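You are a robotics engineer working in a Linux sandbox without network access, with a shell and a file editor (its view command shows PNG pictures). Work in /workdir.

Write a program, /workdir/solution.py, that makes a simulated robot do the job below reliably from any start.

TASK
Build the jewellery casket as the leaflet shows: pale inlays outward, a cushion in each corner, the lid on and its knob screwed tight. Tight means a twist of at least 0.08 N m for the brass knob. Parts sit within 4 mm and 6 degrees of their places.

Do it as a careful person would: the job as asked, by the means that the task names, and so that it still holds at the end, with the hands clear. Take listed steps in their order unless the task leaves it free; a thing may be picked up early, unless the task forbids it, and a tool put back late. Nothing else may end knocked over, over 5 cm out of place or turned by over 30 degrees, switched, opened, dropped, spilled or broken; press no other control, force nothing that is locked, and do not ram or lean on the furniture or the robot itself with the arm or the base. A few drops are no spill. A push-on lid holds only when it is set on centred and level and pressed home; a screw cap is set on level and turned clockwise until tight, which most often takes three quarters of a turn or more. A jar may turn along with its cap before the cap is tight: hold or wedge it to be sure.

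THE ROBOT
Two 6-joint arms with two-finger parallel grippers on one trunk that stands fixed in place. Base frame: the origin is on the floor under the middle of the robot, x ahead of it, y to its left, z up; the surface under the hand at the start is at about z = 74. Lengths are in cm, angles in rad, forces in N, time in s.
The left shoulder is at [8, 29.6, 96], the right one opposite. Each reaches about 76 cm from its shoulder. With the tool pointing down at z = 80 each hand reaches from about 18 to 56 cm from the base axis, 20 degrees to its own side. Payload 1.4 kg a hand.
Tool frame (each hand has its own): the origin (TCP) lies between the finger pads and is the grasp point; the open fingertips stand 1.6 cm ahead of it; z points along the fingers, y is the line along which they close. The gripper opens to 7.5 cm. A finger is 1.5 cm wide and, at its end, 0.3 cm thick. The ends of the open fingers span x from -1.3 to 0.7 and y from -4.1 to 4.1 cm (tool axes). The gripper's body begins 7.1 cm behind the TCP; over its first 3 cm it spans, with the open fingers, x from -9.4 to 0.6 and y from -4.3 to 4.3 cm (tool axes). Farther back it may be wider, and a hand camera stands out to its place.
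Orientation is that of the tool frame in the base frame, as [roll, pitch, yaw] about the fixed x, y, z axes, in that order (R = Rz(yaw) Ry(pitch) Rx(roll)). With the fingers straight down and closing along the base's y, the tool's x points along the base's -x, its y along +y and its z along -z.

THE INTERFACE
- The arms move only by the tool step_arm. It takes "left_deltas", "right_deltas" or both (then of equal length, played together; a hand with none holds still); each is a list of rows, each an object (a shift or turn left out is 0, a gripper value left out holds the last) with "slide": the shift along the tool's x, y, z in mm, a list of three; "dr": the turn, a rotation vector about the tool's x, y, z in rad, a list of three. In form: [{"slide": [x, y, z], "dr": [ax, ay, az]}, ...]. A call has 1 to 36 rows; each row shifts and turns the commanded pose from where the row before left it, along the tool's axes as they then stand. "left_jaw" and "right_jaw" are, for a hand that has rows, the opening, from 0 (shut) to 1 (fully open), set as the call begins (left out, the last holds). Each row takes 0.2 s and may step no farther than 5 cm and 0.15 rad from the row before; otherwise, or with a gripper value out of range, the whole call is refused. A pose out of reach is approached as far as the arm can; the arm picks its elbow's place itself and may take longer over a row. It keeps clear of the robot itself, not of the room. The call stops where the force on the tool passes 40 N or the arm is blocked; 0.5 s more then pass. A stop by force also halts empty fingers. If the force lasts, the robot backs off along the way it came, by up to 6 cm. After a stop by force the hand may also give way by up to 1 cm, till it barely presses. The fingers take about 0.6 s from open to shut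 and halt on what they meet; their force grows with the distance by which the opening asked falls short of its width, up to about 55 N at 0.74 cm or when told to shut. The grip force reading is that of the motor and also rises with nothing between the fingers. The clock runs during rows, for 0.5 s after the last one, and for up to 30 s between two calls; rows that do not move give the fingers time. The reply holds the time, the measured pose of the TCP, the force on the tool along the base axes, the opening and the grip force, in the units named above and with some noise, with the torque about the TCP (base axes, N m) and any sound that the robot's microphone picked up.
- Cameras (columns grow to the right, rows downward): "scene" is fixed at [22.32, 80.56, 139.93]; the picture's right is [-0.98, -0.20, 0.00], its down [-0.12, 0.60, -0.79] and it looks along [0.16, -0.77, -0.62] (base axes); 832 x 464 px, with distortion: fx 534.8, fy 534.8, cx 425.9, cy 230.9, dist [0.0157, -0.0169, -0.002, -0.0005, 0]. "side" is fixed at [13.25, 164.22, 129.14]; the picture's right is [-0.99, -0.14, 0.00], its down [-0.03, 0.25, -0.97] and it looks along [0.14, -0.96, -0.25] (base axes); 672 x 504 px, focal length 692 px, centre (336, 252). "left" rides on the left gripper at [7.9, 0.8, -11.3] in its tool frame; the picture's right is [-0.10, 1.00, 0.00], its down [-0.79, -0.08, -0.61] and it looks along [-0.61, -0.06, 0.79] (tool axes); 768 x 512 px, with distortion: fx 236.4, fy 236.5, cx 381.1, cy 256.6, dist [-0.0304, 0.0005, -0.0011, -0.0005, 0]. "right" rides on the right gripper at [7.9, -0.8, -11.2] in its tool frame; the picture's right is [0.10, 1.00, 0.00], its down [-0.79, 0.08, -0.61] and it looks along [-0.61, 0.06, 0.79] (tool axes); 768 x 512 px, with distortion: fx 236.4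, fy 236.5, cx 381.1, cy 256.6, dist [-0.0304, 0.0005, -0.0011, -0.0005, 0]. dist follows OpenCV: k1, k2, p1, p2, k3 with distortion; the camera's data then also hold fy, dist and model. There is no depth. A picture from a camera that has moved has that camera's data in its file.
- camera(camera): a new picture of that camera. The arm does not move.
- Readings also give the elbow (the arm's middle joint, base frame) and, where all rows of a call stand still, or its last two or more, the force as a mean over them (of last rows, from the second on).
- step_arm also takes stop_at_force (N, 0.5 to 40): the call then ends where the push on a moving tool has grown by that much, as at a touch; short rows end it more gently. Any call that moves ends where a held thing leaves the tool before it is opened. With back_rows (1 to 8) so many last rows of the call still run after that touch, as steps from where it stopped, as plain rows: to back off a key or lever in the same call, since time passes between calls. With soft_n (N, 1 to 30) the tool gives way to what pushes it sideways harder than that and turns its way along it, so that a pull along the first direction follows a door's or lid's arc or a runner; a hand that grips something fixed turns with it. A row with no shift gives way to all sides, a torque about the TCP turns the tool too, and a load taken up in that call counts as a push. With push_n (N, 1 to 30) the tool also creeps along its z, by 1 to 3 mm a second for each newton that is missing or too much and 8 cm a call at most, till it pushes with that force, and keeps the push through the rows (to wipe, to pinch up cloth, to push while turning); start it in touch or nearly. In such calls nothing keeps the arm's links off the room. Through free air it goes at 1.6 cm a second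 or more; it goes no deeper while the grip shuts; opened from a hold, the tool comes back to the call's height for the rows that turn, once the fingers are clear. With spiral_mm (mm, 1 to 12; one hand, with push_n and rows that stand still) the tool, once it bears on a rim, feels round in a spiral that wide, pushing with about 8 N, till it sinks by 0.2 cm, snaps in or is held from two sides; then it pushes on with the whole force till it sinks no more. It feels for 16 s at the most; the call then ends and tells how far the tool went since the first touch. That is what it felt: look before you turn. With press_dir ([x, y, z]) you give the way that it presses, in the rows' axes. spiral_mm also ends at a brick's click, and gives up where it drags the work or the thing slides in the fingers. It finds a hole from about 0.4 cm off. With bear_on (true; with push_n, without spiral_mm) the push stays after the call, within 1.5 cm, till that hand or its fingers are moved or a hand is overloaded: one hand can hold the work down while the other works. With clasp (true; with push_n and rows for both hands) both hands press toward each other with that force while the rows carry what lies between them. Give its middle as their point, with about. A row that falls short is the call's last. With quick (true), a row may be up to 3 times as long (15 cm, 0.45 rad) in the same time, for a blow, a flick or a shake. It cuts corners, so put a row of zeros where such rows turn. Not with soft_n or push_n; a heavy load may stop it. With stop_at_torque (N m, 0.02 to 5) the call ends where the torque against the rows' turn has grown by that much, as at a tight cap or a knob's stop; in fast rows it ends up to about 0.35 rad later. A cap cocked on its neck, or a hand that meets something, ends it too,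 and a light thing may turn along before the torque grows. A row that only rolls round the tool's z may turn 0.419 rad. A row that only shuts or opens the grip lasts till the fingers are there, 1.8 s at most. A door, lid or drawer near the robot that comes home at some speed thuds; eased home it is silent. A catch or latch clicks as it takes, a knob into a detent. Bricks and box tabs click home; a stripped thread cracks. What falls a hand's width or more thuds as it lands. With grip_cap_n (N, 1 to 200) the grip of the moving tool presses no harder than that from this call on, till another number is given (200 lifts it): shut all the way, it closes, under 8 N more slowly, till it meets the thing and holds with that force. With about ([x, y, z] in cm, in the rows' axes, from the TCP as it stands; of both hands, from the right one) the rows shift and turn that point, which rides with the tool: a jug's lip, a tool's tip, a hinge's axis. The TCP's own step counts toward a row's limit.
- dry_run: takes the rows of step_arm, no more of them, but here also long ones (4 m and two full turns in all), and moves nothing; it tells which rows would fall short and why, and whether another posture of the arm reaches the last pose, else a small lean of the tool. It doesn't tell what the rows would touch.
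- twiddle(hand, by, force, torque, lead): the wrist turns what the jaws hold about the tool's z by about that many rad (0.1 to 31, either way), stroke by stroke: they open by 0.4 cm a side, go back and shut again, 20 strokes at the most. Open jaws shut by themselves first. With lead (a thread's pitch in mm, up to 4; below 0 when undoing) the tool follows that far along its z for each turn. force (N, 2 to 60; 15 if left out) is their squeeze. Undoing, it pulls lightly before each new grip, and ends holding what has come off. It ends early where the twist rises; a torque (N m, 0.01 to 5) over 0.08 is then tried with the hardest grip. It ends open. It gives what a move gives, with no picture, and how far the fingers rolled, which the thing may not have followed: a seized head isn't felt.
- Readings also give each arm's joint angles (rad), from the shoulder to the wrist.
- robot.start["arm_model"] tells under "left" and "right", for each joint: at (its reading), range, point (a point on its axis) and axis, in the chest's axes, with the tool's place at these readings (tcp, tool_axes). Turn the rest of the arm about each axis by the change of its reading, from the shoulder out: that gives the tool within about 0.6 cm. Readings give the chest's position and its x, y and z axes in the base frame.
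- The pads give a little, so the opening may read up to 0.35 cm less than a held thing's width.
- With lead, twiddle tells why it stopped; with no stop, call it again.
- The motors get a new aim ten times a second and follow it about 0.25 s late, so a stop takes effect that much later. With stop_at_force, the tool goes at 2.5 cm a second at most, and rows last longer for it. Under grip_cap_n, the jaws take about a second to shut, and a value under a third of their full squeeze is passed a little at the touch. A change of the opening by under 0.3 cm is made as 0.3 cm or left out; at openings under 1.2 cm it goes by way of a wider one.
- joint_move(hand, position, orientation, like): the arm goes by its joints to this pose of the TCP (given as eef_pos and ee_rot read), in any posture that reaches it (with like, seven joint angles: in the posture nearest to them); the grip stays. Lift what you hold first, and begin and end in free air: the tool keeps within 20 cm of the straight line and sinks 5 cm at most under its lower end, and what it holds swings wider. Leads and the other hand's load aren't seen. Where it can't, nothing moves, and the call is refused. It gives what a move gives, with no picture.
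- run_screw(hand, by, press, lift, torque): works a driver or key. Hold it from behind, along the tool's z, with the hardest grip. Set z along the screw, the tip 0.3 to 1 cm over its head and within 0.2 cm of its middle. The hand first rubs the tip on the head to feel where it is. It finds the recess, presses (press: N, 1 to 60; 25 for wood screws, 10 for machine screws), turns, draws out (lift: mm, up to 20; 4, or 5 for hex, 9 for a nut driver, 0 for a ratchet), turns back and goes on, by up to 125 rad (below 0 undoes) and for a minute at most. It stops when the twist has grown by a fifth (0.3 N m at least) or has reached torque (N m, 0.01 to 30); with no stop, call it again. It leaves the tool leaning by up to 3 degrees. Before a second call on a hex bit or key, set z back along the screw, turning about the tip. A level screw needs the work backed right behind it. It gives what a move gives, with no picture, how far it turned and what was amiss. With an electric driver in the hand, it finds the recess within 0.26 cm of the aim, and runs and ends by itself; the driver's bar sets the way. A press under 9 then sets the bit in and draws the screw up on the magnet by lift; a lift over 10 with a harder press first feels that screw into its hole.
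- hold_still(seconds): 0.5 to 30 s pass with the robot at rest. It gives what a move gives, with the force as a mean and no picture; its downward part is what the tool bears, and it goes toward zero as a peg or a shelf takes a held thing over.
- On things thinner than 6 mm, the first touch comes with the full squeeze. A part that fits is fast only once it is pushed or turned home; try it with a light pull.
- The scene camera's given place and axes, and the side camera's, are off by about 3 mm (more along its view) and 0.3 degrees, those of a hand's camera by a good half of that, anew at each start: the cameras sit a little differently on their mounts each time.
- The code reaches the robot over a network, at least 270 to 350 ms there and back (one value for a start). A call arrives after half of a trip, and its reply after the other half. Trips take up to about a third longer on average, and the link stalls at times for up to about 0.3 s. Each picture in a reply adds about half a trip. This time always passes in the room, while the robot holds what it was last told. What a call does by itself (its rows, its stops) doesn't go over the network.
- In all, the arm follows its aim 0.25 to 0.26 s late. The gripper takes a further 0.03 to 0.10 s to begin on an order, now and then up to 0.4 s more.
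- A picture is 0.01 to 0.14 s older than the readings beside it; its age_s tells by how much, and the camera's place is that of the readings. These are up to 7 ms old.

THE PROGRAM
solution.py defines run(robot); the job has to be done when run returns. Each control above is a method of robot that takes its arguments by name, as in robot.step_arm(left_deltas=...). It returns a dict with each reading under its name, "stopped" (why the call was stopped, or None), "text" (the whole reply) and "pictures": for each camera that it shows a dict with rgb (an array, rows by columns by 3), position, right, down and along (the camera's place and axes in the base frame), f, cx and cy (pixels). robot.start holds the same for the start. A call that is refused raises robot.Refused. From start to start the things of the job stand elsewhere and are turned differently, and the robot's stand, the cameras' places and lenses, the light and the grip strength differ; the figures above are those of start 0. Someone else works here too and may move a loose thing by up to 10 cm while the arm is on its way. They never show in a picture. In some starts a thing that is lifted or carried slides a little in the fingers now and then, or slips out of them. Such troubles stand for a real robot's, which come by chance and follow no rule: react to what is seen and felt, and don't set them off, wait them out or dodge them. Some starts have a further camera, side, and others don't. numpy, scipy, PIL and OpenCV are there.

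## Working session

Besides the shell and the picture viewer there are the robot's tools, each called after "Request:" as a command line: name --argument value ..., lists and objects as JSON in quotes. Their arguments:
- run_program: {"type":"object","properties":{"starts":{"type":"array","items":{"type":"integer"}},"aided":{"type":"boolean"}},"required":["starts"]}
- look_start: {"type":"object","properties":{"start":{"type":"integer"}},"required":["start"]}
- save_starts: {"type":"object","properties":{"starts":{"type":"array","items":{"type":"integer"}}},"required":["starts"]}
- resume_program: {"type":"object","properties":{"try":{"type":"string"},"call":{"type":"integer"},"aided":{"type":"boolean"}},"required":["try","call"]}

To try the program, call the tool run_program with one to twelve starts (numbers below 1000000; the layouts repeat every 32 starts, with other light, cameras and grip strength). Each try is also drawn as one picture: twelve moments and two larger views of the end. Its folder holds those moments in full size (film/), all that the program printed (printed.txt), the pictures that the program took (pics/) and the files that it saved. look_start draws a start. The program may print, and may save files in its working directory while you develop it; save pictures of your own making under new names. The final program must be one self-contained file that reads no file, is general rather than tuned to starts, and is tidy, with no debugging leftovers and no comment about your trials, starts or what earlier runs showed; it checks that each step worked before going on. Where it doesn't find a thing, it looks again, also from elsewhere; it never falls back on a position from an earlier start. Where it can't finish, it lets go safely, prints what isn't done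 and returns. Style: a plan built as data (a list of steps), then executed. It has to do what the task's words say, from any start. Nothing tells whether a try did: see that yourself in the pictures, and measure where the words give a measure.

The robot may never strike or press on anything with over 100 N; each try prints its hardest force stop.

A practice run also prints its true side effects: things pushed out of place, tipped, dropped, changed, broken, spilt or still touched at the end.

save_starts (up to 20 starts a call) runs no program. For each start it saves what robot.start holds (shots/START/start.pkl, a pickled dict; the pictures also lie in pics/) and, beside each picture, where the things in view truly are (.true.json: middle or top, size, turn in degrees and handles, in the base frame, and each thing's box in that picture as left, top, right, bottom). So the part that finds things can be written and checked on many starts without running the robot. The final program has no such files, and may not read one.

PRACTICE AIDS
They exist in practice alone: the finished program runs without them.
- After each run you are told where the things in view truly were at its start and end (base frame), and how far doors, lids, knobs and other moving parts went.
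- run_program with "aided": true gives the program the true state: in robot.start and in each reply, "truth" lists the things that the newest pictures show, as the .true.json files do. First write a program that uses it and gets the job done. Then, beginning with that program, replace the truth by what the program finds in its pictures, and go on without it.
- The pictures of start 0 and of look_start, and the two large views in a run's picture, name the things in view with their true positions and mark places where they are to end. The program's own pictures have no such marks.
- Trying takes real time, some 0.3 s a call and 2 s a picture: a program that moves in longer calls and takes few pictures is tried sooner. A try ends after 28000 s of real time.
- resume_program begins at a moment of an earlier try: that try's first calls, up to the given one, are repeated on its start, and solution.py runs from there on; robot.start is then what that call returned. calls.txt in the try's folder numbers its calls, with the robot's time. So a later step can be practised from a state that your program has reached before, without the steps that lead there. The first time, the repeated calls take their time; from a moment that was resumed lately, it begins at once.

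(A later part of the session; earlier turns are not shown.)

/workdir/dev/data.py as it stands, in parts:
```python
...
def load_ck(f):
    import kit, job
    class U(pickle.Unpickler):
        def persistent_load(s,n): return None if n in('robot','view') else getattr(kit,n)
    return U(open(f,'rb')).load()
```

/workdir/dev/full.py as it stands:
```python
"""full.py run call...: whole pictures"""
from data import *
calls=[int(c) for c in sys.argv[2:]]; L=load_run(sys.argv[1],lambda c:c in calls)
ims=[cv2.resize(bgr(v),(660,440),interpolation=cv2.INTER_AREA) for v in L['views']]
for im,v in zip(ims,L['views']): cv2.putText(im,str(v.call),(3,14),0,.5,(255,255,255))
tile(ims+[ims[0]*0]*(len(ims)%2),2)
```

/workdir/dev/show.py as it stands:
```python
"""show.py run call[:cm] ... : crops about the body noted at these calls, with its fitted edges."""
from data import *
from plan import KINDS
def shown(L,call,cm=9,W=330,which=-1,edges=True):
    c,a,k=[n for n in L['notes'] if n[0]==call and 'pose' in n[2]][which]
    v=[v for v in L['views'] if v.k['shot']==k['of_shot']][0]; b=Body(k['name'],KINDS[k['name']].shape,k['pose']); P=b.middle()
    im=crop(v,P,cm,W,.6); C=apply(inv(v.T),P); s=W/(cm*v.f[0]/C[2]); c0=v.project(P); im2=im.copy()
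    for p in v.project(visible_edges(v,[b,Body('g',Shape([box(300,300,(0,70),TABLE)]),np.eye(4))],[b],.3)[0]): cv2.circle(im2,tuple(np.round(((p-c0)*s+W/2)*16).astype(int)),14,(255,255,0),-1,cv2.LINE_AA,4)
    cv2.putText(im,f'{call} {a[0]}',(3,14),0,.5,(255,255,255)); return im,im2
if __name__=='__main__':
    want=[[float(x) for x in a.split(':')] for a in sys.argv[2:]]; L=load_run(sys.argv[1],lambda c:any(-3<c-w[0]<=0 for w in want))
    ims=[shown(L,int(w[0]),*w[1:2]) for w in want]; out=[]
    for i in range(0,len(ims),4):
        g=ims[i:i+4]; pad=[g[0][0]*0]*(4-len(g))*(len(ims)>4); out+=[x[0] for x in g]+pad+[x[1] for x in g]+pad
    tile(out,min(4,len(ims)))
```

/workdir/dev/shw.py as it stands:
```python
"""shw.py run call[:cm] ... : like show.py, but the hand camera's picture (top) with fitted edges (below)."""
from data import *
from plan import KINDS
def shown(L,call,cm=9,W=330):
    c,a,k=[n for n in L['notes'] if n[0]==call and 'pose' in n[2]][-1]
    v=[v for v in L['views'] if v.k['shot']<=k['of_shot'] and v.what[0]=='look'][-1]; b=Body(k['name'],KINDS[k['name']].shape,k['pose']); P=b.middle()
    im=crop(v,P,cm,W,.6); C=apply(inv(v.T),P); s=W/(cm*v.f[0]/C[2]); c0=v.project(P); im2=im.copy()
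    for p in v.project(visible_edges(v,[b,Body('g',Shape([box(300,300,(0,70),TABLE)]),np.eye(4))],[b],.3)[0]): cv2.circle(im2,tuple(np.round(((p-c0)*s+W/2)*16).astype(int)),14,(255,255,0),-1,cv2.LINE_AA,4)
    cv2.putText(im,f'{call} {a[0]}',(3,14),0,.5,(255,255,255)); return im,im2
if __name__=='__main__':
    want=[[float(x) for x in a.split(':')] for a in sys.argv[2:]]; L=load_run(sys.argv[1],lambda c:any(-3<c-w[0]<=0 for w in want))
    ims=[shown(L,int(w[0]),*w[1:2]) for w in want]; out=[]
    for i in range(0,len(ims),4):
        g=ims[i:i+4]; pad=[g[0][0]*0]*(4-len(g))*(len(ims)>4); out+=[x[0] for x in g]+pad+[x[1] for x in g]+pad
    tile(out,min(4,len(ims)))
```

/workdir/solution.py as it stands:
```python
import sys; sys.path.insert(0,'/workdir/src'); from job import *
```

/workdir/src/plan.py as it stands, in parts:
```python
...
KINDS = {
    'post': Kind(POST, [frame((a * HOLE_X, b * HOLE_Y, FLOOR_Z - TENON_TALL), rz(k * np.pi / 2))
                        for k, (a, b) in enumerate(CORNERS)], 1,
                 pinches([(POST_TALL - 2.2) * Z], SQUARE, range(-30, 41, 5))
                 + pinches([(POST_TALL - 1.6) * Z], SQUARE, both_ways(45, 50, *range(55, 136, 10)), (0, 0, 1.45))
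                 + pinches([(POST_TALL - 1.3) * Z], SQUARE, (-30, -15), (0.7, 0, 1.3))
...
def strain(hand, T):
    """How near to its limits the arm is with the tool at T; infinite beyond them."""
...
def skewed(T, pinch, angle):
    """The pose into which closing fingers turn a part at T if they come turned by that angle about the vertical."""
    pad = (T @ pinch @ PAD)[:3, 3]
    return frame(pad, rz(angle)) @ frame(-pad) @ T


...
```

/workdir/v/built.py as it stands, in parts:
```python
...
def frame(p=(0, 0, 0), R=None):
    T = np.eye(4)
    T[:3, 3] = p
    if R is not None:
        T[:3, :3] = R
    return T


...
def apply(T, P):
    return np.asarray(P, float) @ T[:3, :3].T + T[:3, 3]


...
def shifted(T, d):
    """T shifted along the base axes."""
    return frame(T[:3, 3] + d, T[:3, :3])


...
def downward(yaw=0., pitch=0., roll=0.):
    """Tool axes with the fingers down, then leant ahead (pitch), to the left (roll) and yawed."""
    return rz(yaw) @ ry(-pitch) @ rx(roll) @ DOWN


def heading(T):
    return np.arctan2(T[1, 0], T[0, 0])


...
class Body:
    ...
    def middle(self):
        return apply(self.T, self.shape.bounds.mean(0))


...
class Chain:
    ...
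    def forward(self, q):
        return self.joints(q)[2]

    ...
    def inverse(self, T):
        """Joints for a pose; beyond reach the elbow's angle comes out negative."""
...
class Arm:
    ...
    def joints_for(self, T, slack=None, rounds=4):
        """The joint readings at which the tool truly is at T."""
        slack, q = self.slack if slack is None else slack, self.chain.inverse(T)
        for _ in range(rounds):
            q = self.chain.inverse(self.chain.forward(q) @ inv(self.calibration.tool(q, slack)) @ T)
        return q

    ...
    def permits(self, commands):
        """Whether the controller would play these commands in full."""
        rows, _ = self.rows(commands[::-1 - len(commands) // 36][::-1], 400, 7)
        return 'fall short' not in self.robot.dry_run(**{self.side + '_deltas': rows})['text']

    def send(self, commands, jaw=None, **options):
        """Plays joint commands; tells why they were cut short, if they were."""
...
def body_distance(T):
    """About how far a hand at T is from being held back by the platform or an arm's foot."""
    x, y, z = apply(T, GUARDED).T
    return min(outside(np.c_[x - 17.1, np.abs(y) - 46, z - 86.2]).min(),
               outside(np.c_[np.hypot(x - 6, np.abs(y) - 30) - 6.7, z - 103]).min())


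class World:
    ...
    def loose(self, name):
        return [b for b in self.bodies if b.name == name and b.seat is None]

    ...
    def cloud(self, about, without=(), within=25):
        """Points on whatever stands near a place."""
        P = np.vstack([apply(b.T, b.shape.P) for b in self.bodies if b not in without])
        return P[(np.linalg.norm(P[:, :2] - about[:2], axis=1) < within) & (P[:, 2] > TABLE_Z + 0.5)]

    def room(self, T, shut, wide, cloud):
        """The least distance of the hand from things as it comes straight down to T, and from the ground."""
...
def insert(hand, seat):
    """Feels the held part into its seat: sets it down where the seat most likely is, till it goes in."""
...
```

View /workdir/v/b.png

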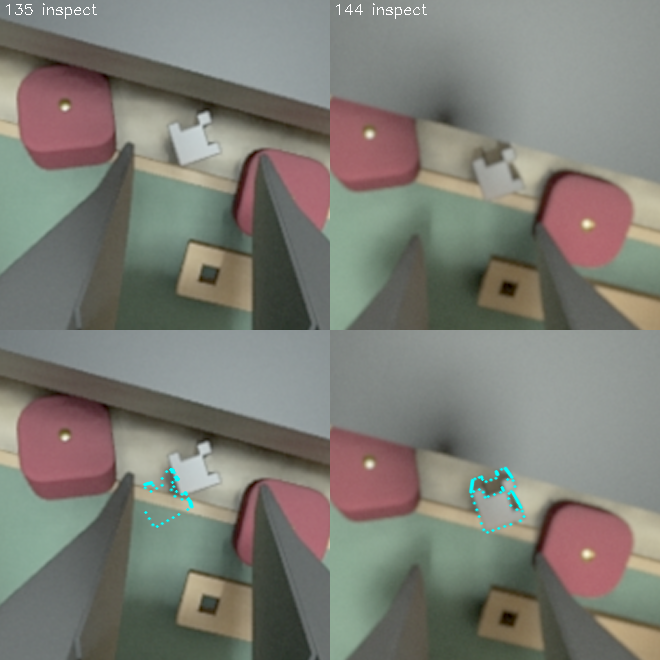

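View /workdir/v/a.png

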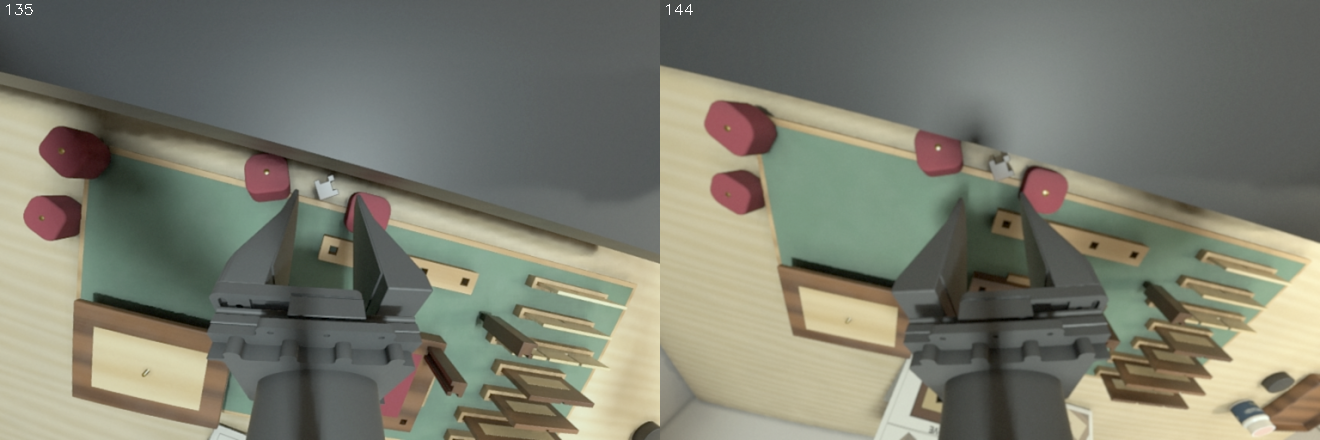

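```bash
cd /workdir/dev; cat > near.py <<'E'
from data import *
from plan import *
J=load_ck(sys.argv[1]); W,H=J['world'],J['hands']
b=[b for b in W.loose(sys.argv[2]) if b.T[0,3]<20.5][int(sys.argv[3])]; print(b.middle(),heading(b.T)/DEG,b.barred); k=KINDS[b.name]
rows=[]
for skew in np.array((0,-12,12,-24,24,-36,36))*DEG:
  for j,p in enumerate(k.pinches):
    T=skewed(b.T,p,skew)@p
    if T[2,2]>-0.45: continue
    for h in H:
        out=[]
        for dz in (0,1.5):
            q=h.joints_for(shifted(T,dz*Z),np.zeros(6),2); sp=np.minimum(q-h.chain.limits[:,0],h.chain.limits[:,1]-q)
            out+=[sp.min(),sp.argmin(),body_distance(h.chain.forward(q))]
        if min(out[0],out[3])>-0.05 and min(out[2],out[5])>-0.2:
            wide=k.opening+2*abs(skew)
            r=W.room(T,k.width,wide,W.cloud(T[:3,3],[b])); own=W.room(T,wide,wide,apply(b.T,b.shape.P))[0]
            rows.append((min(out[2],out[5]),h.side,round(skew/DEG),j,'pitch',round(np.arccos(-T[2,2])/DEG),'z',T[:3,2].round(1),'x',T[:3,0].round(1),np.round(out,2),'room',np.round(r,2),round(own,2),'strain',round(strain(h,T),1),round(strain(h,shifted(T,1.5*Z)),1)))
rows.sort(key=lambda r:-r[0])
for r in rows[:30]: print(*r[1:])
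E
python near.py ../runs/034_start4024/ck0206.pkl post 0
```

```text
[18.122  0.201 77.125] -56.25747780840379 []
left -36 150 pitch 30 z [-0.5  0.  -0.9] x [-0.9  0.   0.5] [0.52 3.   0.5  0.47 3.   0.5 ] room [0.15 3.62] 0.59 strain inf inf
left -36 151 pitch 15 z [-0.3  0.  -1. ] x [-1.   0.   0.3] [0.72 3.   0.5  0.67 3.   0.5 ] room [0.37 4.35] 0.59 strain inf inf
right -24 151 pitch 15 z [-0.3 -0.  -1. ] x [-1.  -0.2  0.3] [0.68 3.   0.38 0.63 3.   0.37] room [0.43 4.35] 0.66 strain inf inf
right -36 151 pitch 15 z [-0.3  0.  -1. ] x [-1.   0.   0.3] [0.75 3.   0.31 0.7  3.   0.29] room [0.37 4.35] 0.59 strain inf inf
right -24 150 pitch 30 z [-0.5 -0.1 -0.9] x [-0.9 -0.1  0.5] [0.44 3.   0.29 0.4  3.   0.27] room [0.28 3.62] 0.63 strain inf inf
right -36 150 pitch 30 z [-0.5  0.  -0.9] x [-0.9  0.   0.5] [0.57 3.   0.26 0.52 3.   0.24] room [0.15 3.62] 0.59 strain inf inf
left -36 84 pitch 55 z [-0.8  0.  -0.6] x [-0.6  0.   0.8] [0.08 3.   0.19 0.05 3.   0.19] room [-1.22 -0.12] 0.82 strain inf inf
left -36 83 pitch 50 z [-0.8  0.  -0.6] x [-0.6  0.   0.8] [0.18 3.   0.16 0.15 3.   0.17] room [-0.69  0.73] 0.83 strain inf inf
left -36 82 pitch 45 z [-0.7  0.  -0.7] x [-0.7  0.   0.7] [0.27 3.   0.14 0.24 3.   0.14] room [-0.26  1.6 ] 0.85 strain inf inf
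left -24 151 pitch 15 z [-0.3 -0.  -1. ] x [-1.  -0.2  0.3] [0.8  3.   0.09 0.75 3.   0.1 ] room [0.43 4.35] 0.66 strain inf inf
left -24 150 pitch 30 z [-0.5 -0.1 -0.9] x [-0.9 -0.1  0.5] [0.65 3.   0.03 0.61 3.   0.04] room [0.28 3.62] 0.63 strain inf inf
left -36 21 pitch 0 z [-0.  0. -1.] x [-1.  0.  0.] [ 0.93  3.   -0.13  0.87  3.   -0.12] room [0.25 3.45] 1.04 strain inf inf
left -36 20 pitch 5 z [-0.1  0.  -1. ] x [-1.   0.   0.1] [ 0.87  3.   -0.14  0.82  3.   -0.13] room [0.22 3.41] 1.04 strain inf inf
left -36 19 pitch 10 z [-0.2  0.  -1. ] x [-1.   0.   0.2] [ 0.82  3.   -0.15  0.77  3.   -0.14] room [0.18 3.37] 1.04 strain inf inf
left -36 15 pitch 30 z [-0.5  0.  -0.9] x [-0.9  0.   0.5] [ 0.55  3.   -0.15  0.51  3.   -0.15] room [0.01 2.81] 1.04 strain inf inf
left -36 18 pitch 15 z [-0.3  0.  -1. ] x [-1.   0.   0.3] [ 0.76  3.   -0.15  0.71  3.   -0.15] room [0.15 3.34] 1.04 strain inf inf
left -36 16 pitch 25 z [-0.4  0.  -0.9] x [-0.9  0.   0.4] [ 0.62  3.   -0.15  0.58  3.   -0.15] room [0.06 3.01] 1.04 strain inf inf
left -36 17 pitch 20 z [-0.3  0.  -0.9] x [-0.9  0.   0.3] [ 0.69  3.   -0.15  0.65  3.   -0.15] room [0.12 3.2 ] 1.04 strain inf inf
right -36 84 pitch 55 z [-0.8  0.  -0.6] x [-0.6  0.   0.8] [ 0.16  3.   -0.14  0.13  3.   -0.16] room [-1.22 -0.12] 0.82 strain inf inf
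right -36 83 pitch 50 z [-0.8  0.  -0.6] x [-0.6  0.   0.8] [ 0.25  3.   -0.15  0.22  3.   -0.16] room [-0.69  0.73] 0.83 strain inf inf
right -36 82 pitch 45 z [-0.7  0.  -0.7] x [-0.7  0.   0.7] [ 0.34  3.   -0.16  0.31  3.   -0.17] room [-0.26  1.6 ] 0.85 strain inf inf
right -24 82 pitch 45 z [-0.7 -0.1 -0.7] x [-0.7 -0.1  0.7] [ 0.18  3.   -0.18  0.14  3.   -0.19] room [-0.32  1.6 ] 0.76 strain inf inf
```

```bash
cd /workdir; cat > v/exp_guard.py <<'E'
import sys; sys.path.insert(0,'/workdir/src')
from job import *
def run(robot):
    arm=Arm(robot,'left'); out=open('guard.txt','w')
    def ok(T):
        A=shifted(T,(4,0,12)); B=shifted(T,(4,0,0))
        rows,_=arm.rows([arm.chain.inverse(x) for x in (A,B,T)],400,7)
        t=robot.dry_run(left_deltas=rows)['text']; return 'fall short' not in t,t
    for jaw in (7.5,3.0):
        arm.send([arm.command]*5,jaw=jaw)
        for yaw,pitch,z in [(0,-15,79),(0,-30,79),(0,-45,79),(0,-30,76),(0,-45,76),(15,-15,79),(33,-15,79),(-33,-15,79),(-33,-30,79),(-57,-15,79),(-33,-30,76)]:
            lo,hi=13,24; last=''
            for _ in range(7):
                x=(lo+hi)/2; T=frame((x,0,z),downward(yaw*DEG,pitch*DEG))@frame(-1.5*Z)
                good,t=ok(T)
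                if good: hi=x
                else: lo=x; last=t
            print(jaw,yaw,pitch,z,round(hi,2),'model',round(body_distance(frame((hi,0,z),downward(yaw*DEG,pitch*DEG))@frame(-1.5*Z)),2),last[:230].replace('\n',' | '),file=out,flush=True)
E
cp solution.py v/stub.py; cp v/exp_guard.py solution.py
```

```text
(no output)
```

Request:
run_program --starts '[24]' --aided true

```text
start 24: the program ran to its end; ended at 55 s after 156 calls; force stops 0; side effects: none; picture: runs/035_start24/film.png
truly, at the start (base frame, cm): corner post middle [24.7, -0.4, 78.2], turned -163.0 degrees; corner post middle [18.0, -0.1, 77.1], turned -57.0 degrees; corner post middle [25.9, -12.9, 78.2], turned 175.0 degrees; corner post middle [28.8, 24.4, 78.2], turned -178.0 degrees; long side panel middle [48.4, 34.5, 77.6], turned -90.0 degrees; long side panel middle [44.1, 34.5, 77.6], turned -90.0 degrees; short end panel middle [39.8, 34.5, 77.6], turned -90.0 degrees; short end panel middle [35.5, 34.5, 77.6], turned -90.0 degrees; long divider middle [31.2, 34.5, 76.8], turned -90.0 degrees; cross divider middle [26.9, 34.5, 76.8], turned -90.0 degrees; cross divider middle [22.6, 34.5, 76.8], turned -90.0 degrees; red velvet cushion middle [21.0, -26.3, 76.5], turned 148.0 degrees; red velvet cushion middle [28.9, -29.4, 75.4], turned -115.0 degrees; red velvet cushion middle [19.6, 5.0, 76.5], turned 91.0 degrees; red velvet cushion middle [18.5, -6.3, 76.2], turned -155.0 degrees; casket lid middle [43.7, -15.0, 77.5], turned -90.0 degrees
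truly, at the end (base frame, cm): corner post middle [24.7, -0.4, 78.2], turned -163.0 degrees; corner post middle [18.0, -0.1, 77.1], turned -57.0 degrees; corner post middle [25.9, -12.9, 78.2], turned 175.0 degrees; corner post middle [28.8, 24.4, 78.2], turned -178.0 degrees; long side panel middle [48.4, 34.5, 77.6], turned -90.0 degrees; long side panel middle [44.1, 34.5, 77.6], turned -90.0 degrees; short end panel middle [39.8, 34.5, 77.6], turned -90.0 degrees; short end panel middle [35.5, 34.5, 77.6], turned -90.0 degrees; long divider middle [31.2, 34.5, 76.8], turned -90.0 degrees; cross divider middle [26.9, 34.5, 76.8], turned -90.0 degrees; cross divider middle [22.6, 34.5, 76.8], turned -90.0 degrees; red velvet cushion middle [21.0, -26.3, 76.5], turned 148.0 degrees; red velvet cushion middle [28.9, -29.4, 75.4], turned -115.0 degrees; red velvet cushion middle [19.6, 5.0, 76.5], turned 91.0 degrees; red velvet cushion middle [18.5, -6.3, 76.2], turned -155.0 degrees; casket lid middle [43.7, -15.0, 77.5], turned -90.0 degrees
```

```bash
cd /workdir; cp v/stub.py solution.py; cat runs/035_start24/guard.txt | cut -c1-260
```

```text
7.5 0 -15 79 16.7 model -0.4 left hand would fall short: row 3 (row 3: the arm would meet the robot's body; short by 0.4 cm and 0.0 rad; no clear posture reaches the last pose from here)
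7.5 0 -30 79 16.61 model -0.49 left hand would fall short: row 3 (row 3: the arm would meet the robot's body; short by 0.4 cm and 0.0 rad; no clear posture reaches the last pose from here; it does with the tool turned by [0.0, -0.524, 0.0] rad about the base a
7.5 0 -45 79 24 model 6.9 left hand would fall short: row 1, 2 (row 1: joint 4 at its end (1 is at the shoulder); short by 12.7 cm and 0.436 rad; another posture of the arm reaches the last pose)
7.5 0 -30 76 14.89 model -2.21 left hand would fall short: row 3 (row 3: the arm would meet the robot's body; short by 0.4 cm and 0.0 rad; no clear posture reaches the last pose from here; it does with the tool turned by [-0.157, 0.192, 0.087] rad about the ba
7.5 0 -45 76 24 model 6.9 left hand would fall short: row 1, 2 (row 1: joint 4 at its end (1 is at the shoulder); short by 11.2 cm and 0.367 rad; another posture of the arm reaches the last pose)
7.5 15 -15 79 17.73 model -0.28 left hand would fall short: row 3 (row 3: the arm would meet the robot's body; short by 0.4 cm and 0.0 rad; no clear posture reaches the last pose from here; it does with the tool turned by [0.489, 0.14, -0.14] rad about the bas
7.5 33 -15 79 18.84 model -0.16 left hand would fall short: row 3 (row 3: the arm would meet the robot's body; short by 0.4 cm and 0.0 rad; no clear posture reaches the last pose from here)
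7.5 -33 -15 79 24 model 4.99 left hand would fall short: row 1 (row 1: joint 4 at its end (1 is at the shoulder); short by 3.1 cm and 0.087 rad; another posture of the arm reaches the last pose)
7.5 -33 -30 79 24 model 4.99 left hand would fall short: row 1, 2 (row 1: joint 4 at its end (1 is at the shoulder); short by 8.4 cm and 0.297 rad; another posture of the arm reaches the last pose)
7.5 -57 -15 79 24 model 3.36 left hand would fall short: row 1 (row 1: joint 4 at its end (1 is at the shoulder); short by 3.9 cm and 0.157 rad; another posture of the arm reaches the last pose)
7.5 -33 -30 76 24 model 4.99 left hand would fall short: row 1, 2 (row 1: joint 4 at its end (1 is at the shoulder); short by 7.6 cm and 0.244 rad; another posture of the arm reaches the last pose)
3.0 0 -15 79 16.7 model -0.4 left hand would fall short: row 3 (row 3: the arm would meet the robot's body; short by 0.4 cm and 0.0 rad; no clear posture reaches the last pose from here)
3.0 0 -30 79 16.61 model -0.49 left hand would fall short: row 3 (row 3: the arm would meet the robot's body; short by 0.4 cm and 0.0 rad; no clear posture reaches the last pose from here; it does with the tool turned by [0.0, -0.524, 0.0] rad about the base a
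3.0 0 -45 79 24 model 6.9 left hand would fall short: row 1, 2 (row 1: joint 4 at its end (1 is at the shoulder); short by 12.7 cm and 0.436 rad; another posture of the arm reaches the last pose)
3.0 0 -30 76 14.89 model -2.21 left hand would fall short: row 3 (row 3: the arm would meet the robot's body; short by 0.4 cm and 0.0 rad; no clear posture reaches the last pose from here; it does with the tool turned by [-0.157, 0.192, 0.087] rad about the ba
3.0 0 -45 76 24 model 6.9 left hand would fall short: row 1, 2 (row 1: joint 4 at its end (1 is at the shoulder); short by 11.2 cm and 0.367 rad; another posture of the arm reaches the last pose)
3.0 15 -15 79 17.12 model -0.88 left hand would fall short: row 3 (row 3: the arm would meet the robot's body; short by 0.4 cm and 0.0 rad; no clear posture reaches the last pose from here)
3.0 33 -15 79 17.64 model -1.37 left hand would fall short: row 3 (row 3: the arm would meet the robot's body; short by 0.4 cm and 0.0 rad; no clear posture reaches the last pose from here)
3.0 -33 -15 79 17.64 model -1.37 left hand would fall short: row 3 (row 3: the arm would meet the robot's body; short by 0.4 cm and 0.0 rad; no clear posture reaches the last pose from here)
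3.0 -33 -30 79 24 model 4.99 left hand would fall short: row 1, 2 (row 1: joint 4 at its end (1 is at the shoulder); short by 8.4 cm and 0.297 rad; another posture of the arm reaches the last pose)
3.0 -57 -15 79 24 model 3.36 left hand would fall short: row 1 (row 1: joint 4 at its end (1 is at the shoulder); short by 3.9 cm and 0.157 rad; another posture of the arm reaches the last pose)
3.0 -33 -30 76 24 model 4.99 left hand would fall short: row 1, 2 (row 1: joint 4 at its end (1 is at the shoulder); short by 7.6 cm and 0.244 rad; another posture of the arm reaches the last pose)
```

```bash
cd /workdir/dev; sed -n '/^\[263\] CHECK/,/^\[270\]/p' ../runs/034_start4020/notes.txt | cut -c1-170 | head -20; grep "^\[26[3-9]\]" ../runs/034_start4020/notes.txt | cut -c1-170 | tail; python shw.py 034_start4020 268:12 304:12; cp ../v/a.png ../v/b.png; python full.py 034_start4020 268 304; python - <<'E'
import cv2,numpy as np
a=cv2.imread('/workdir/v/a.png'); b=cv2.imread('/workdir/v/b.png'); print(a.shape,b.shape)
cv2.imwrite('/workdir/v/a.png',np.hstack([b,np.vstack([a[:,:660],np.zeros((220,660,3),np.uint8)])]))
E
```

```text
[263] CHECKPOINT post
[263] choose post 0 0 [[inf]]
[263] move left [70.85 18.52 75.01] [34.52 14.98 75.99] False 0.0 tool [ -0.  -40.   57.8]
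[265] rebase [-0.48  0.04  0.28  0.    0.98 -0.24]
[267] follow left 11 q err [ 2.  1. -9.  6. -0.  0.]
[268] look left 0.0 0 [ 0.  0.  0. -0. -0. -0.]
[268] inspect post True 0.331 [-0.36 -1.   -0.  ] 92 [-5.62  1.91 -3.2  -7.75  3.88 -8.33]
[268] TROUBLE the post is out of reach that way
[269] follow left 1 q err [-0.  1. -4.  2.  2. -0.]
[269] CHECKPOINT post
[269] choose post 0 0 [[inf]]
[271] follow left 23 q err [-3. -1. 10. -7.  1. -2.]
[272] scene 0.84
[274] follow right 12 q err [-1.  1. -2. -0.  1.  2.]
[275] look right 0.9 636 [-0.31  0.93 -0.23 -0.02 -0.26  0.04]
[277] follow right 12 q err [-2.  2.  0. -0.  5.  5.]
[278] look right 0.95 275 [-1.87 -1.23 -1.63  0.16 -0.4   0.17]
[280] follow right 18 q err [ -2.   3. -10.   5.  -1.  -4.]
[281] look right 0.91 979 [-1.2   0.95 -1.67 -0.16 -0.01  0.11]
[283] follow right 13 q err [  0.   2. -12.   6.  -3.   5.]
[263] choose post 0 0 [[inf]]
[263] move left [70.85 18.52 75.01] [34.52 14.98 75.99] False 0.0 tool [ -0.  -40.   57.8]
[265] rebase [-0.48  0.04  0.28  0.    0.98 -0.24]
[267] follow left 11 q err [ 2.  1. -9.  6. -0.  0.]
[268] look left 0.0 0 [ 0.  0.  0. -0. -0. -0.]
[268] inspect post True 0.331 [-0.36 -1.   -0.  ] 92 [-5.62  1.91 -3.2  -7.75  3.88 -8.33]
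[268] TROUBLE the post is out of reach that way
[269] follow left 1 q err [-0.  1. -4.  2.  2. -0.]
[269] CHECKPOINT post
[269] choose post 0 0 [[inf]]
(440, 1320, 3) (660, 660, 3)
```

View /workdir/v/a.png

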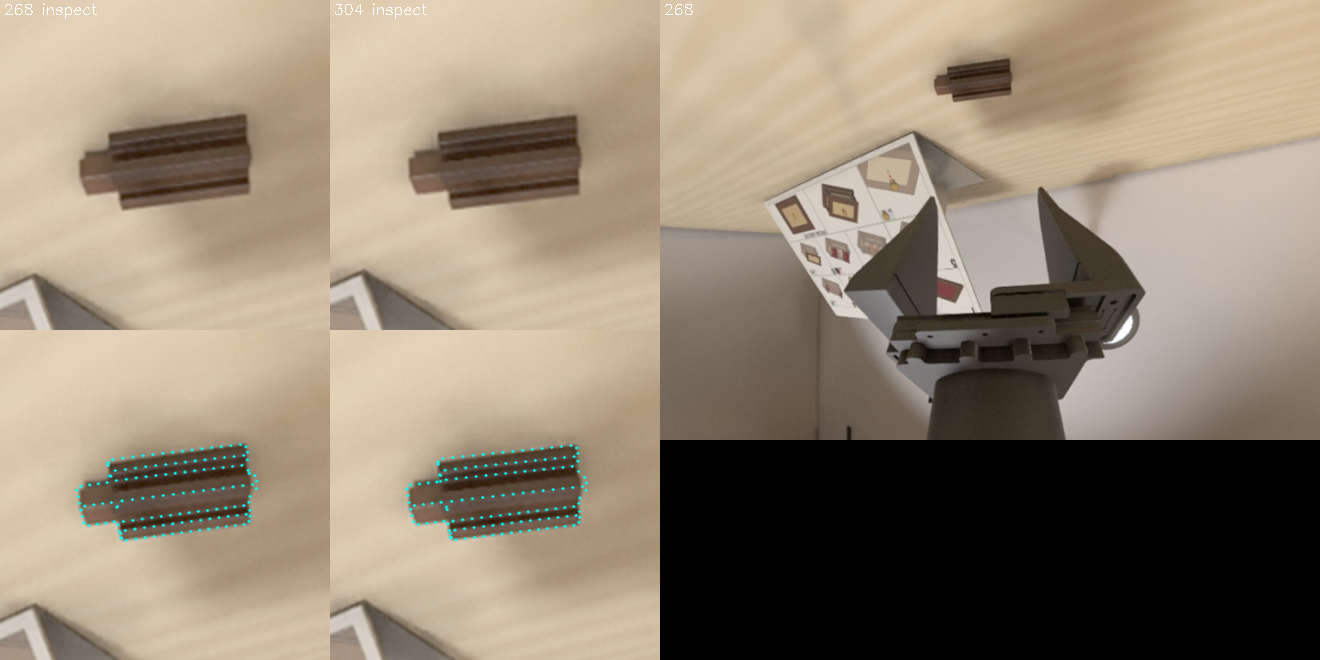

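```bash
cd /workdir; ls; wc -l src/*.py
```

```text
a1.py
a2.py
a3.py
a4.py
a5.py
a6.py
a7.py
a8.py
build.py
crop.py
dev
pics
rect.py
resume.json
runs
shots
solution.py
src
start0
t1.py
t10.py
t11.py
t12.py
t2.py
t3.py
t4.py
t5.py
t6.py
t7.py
t8.py
t9.py
truth.py
v
   194 src/arm.py
    42 src/devtools.py
   305 src/find.py
    98 src/geom.py
   276 src/hand.py
   224 src/job.py
    76 src/kit.py
   308 src/plan.py
    88 src/room.py
   299 src/see.py
   114 src/solid.py
   520 src/work.py
  2544 total
```

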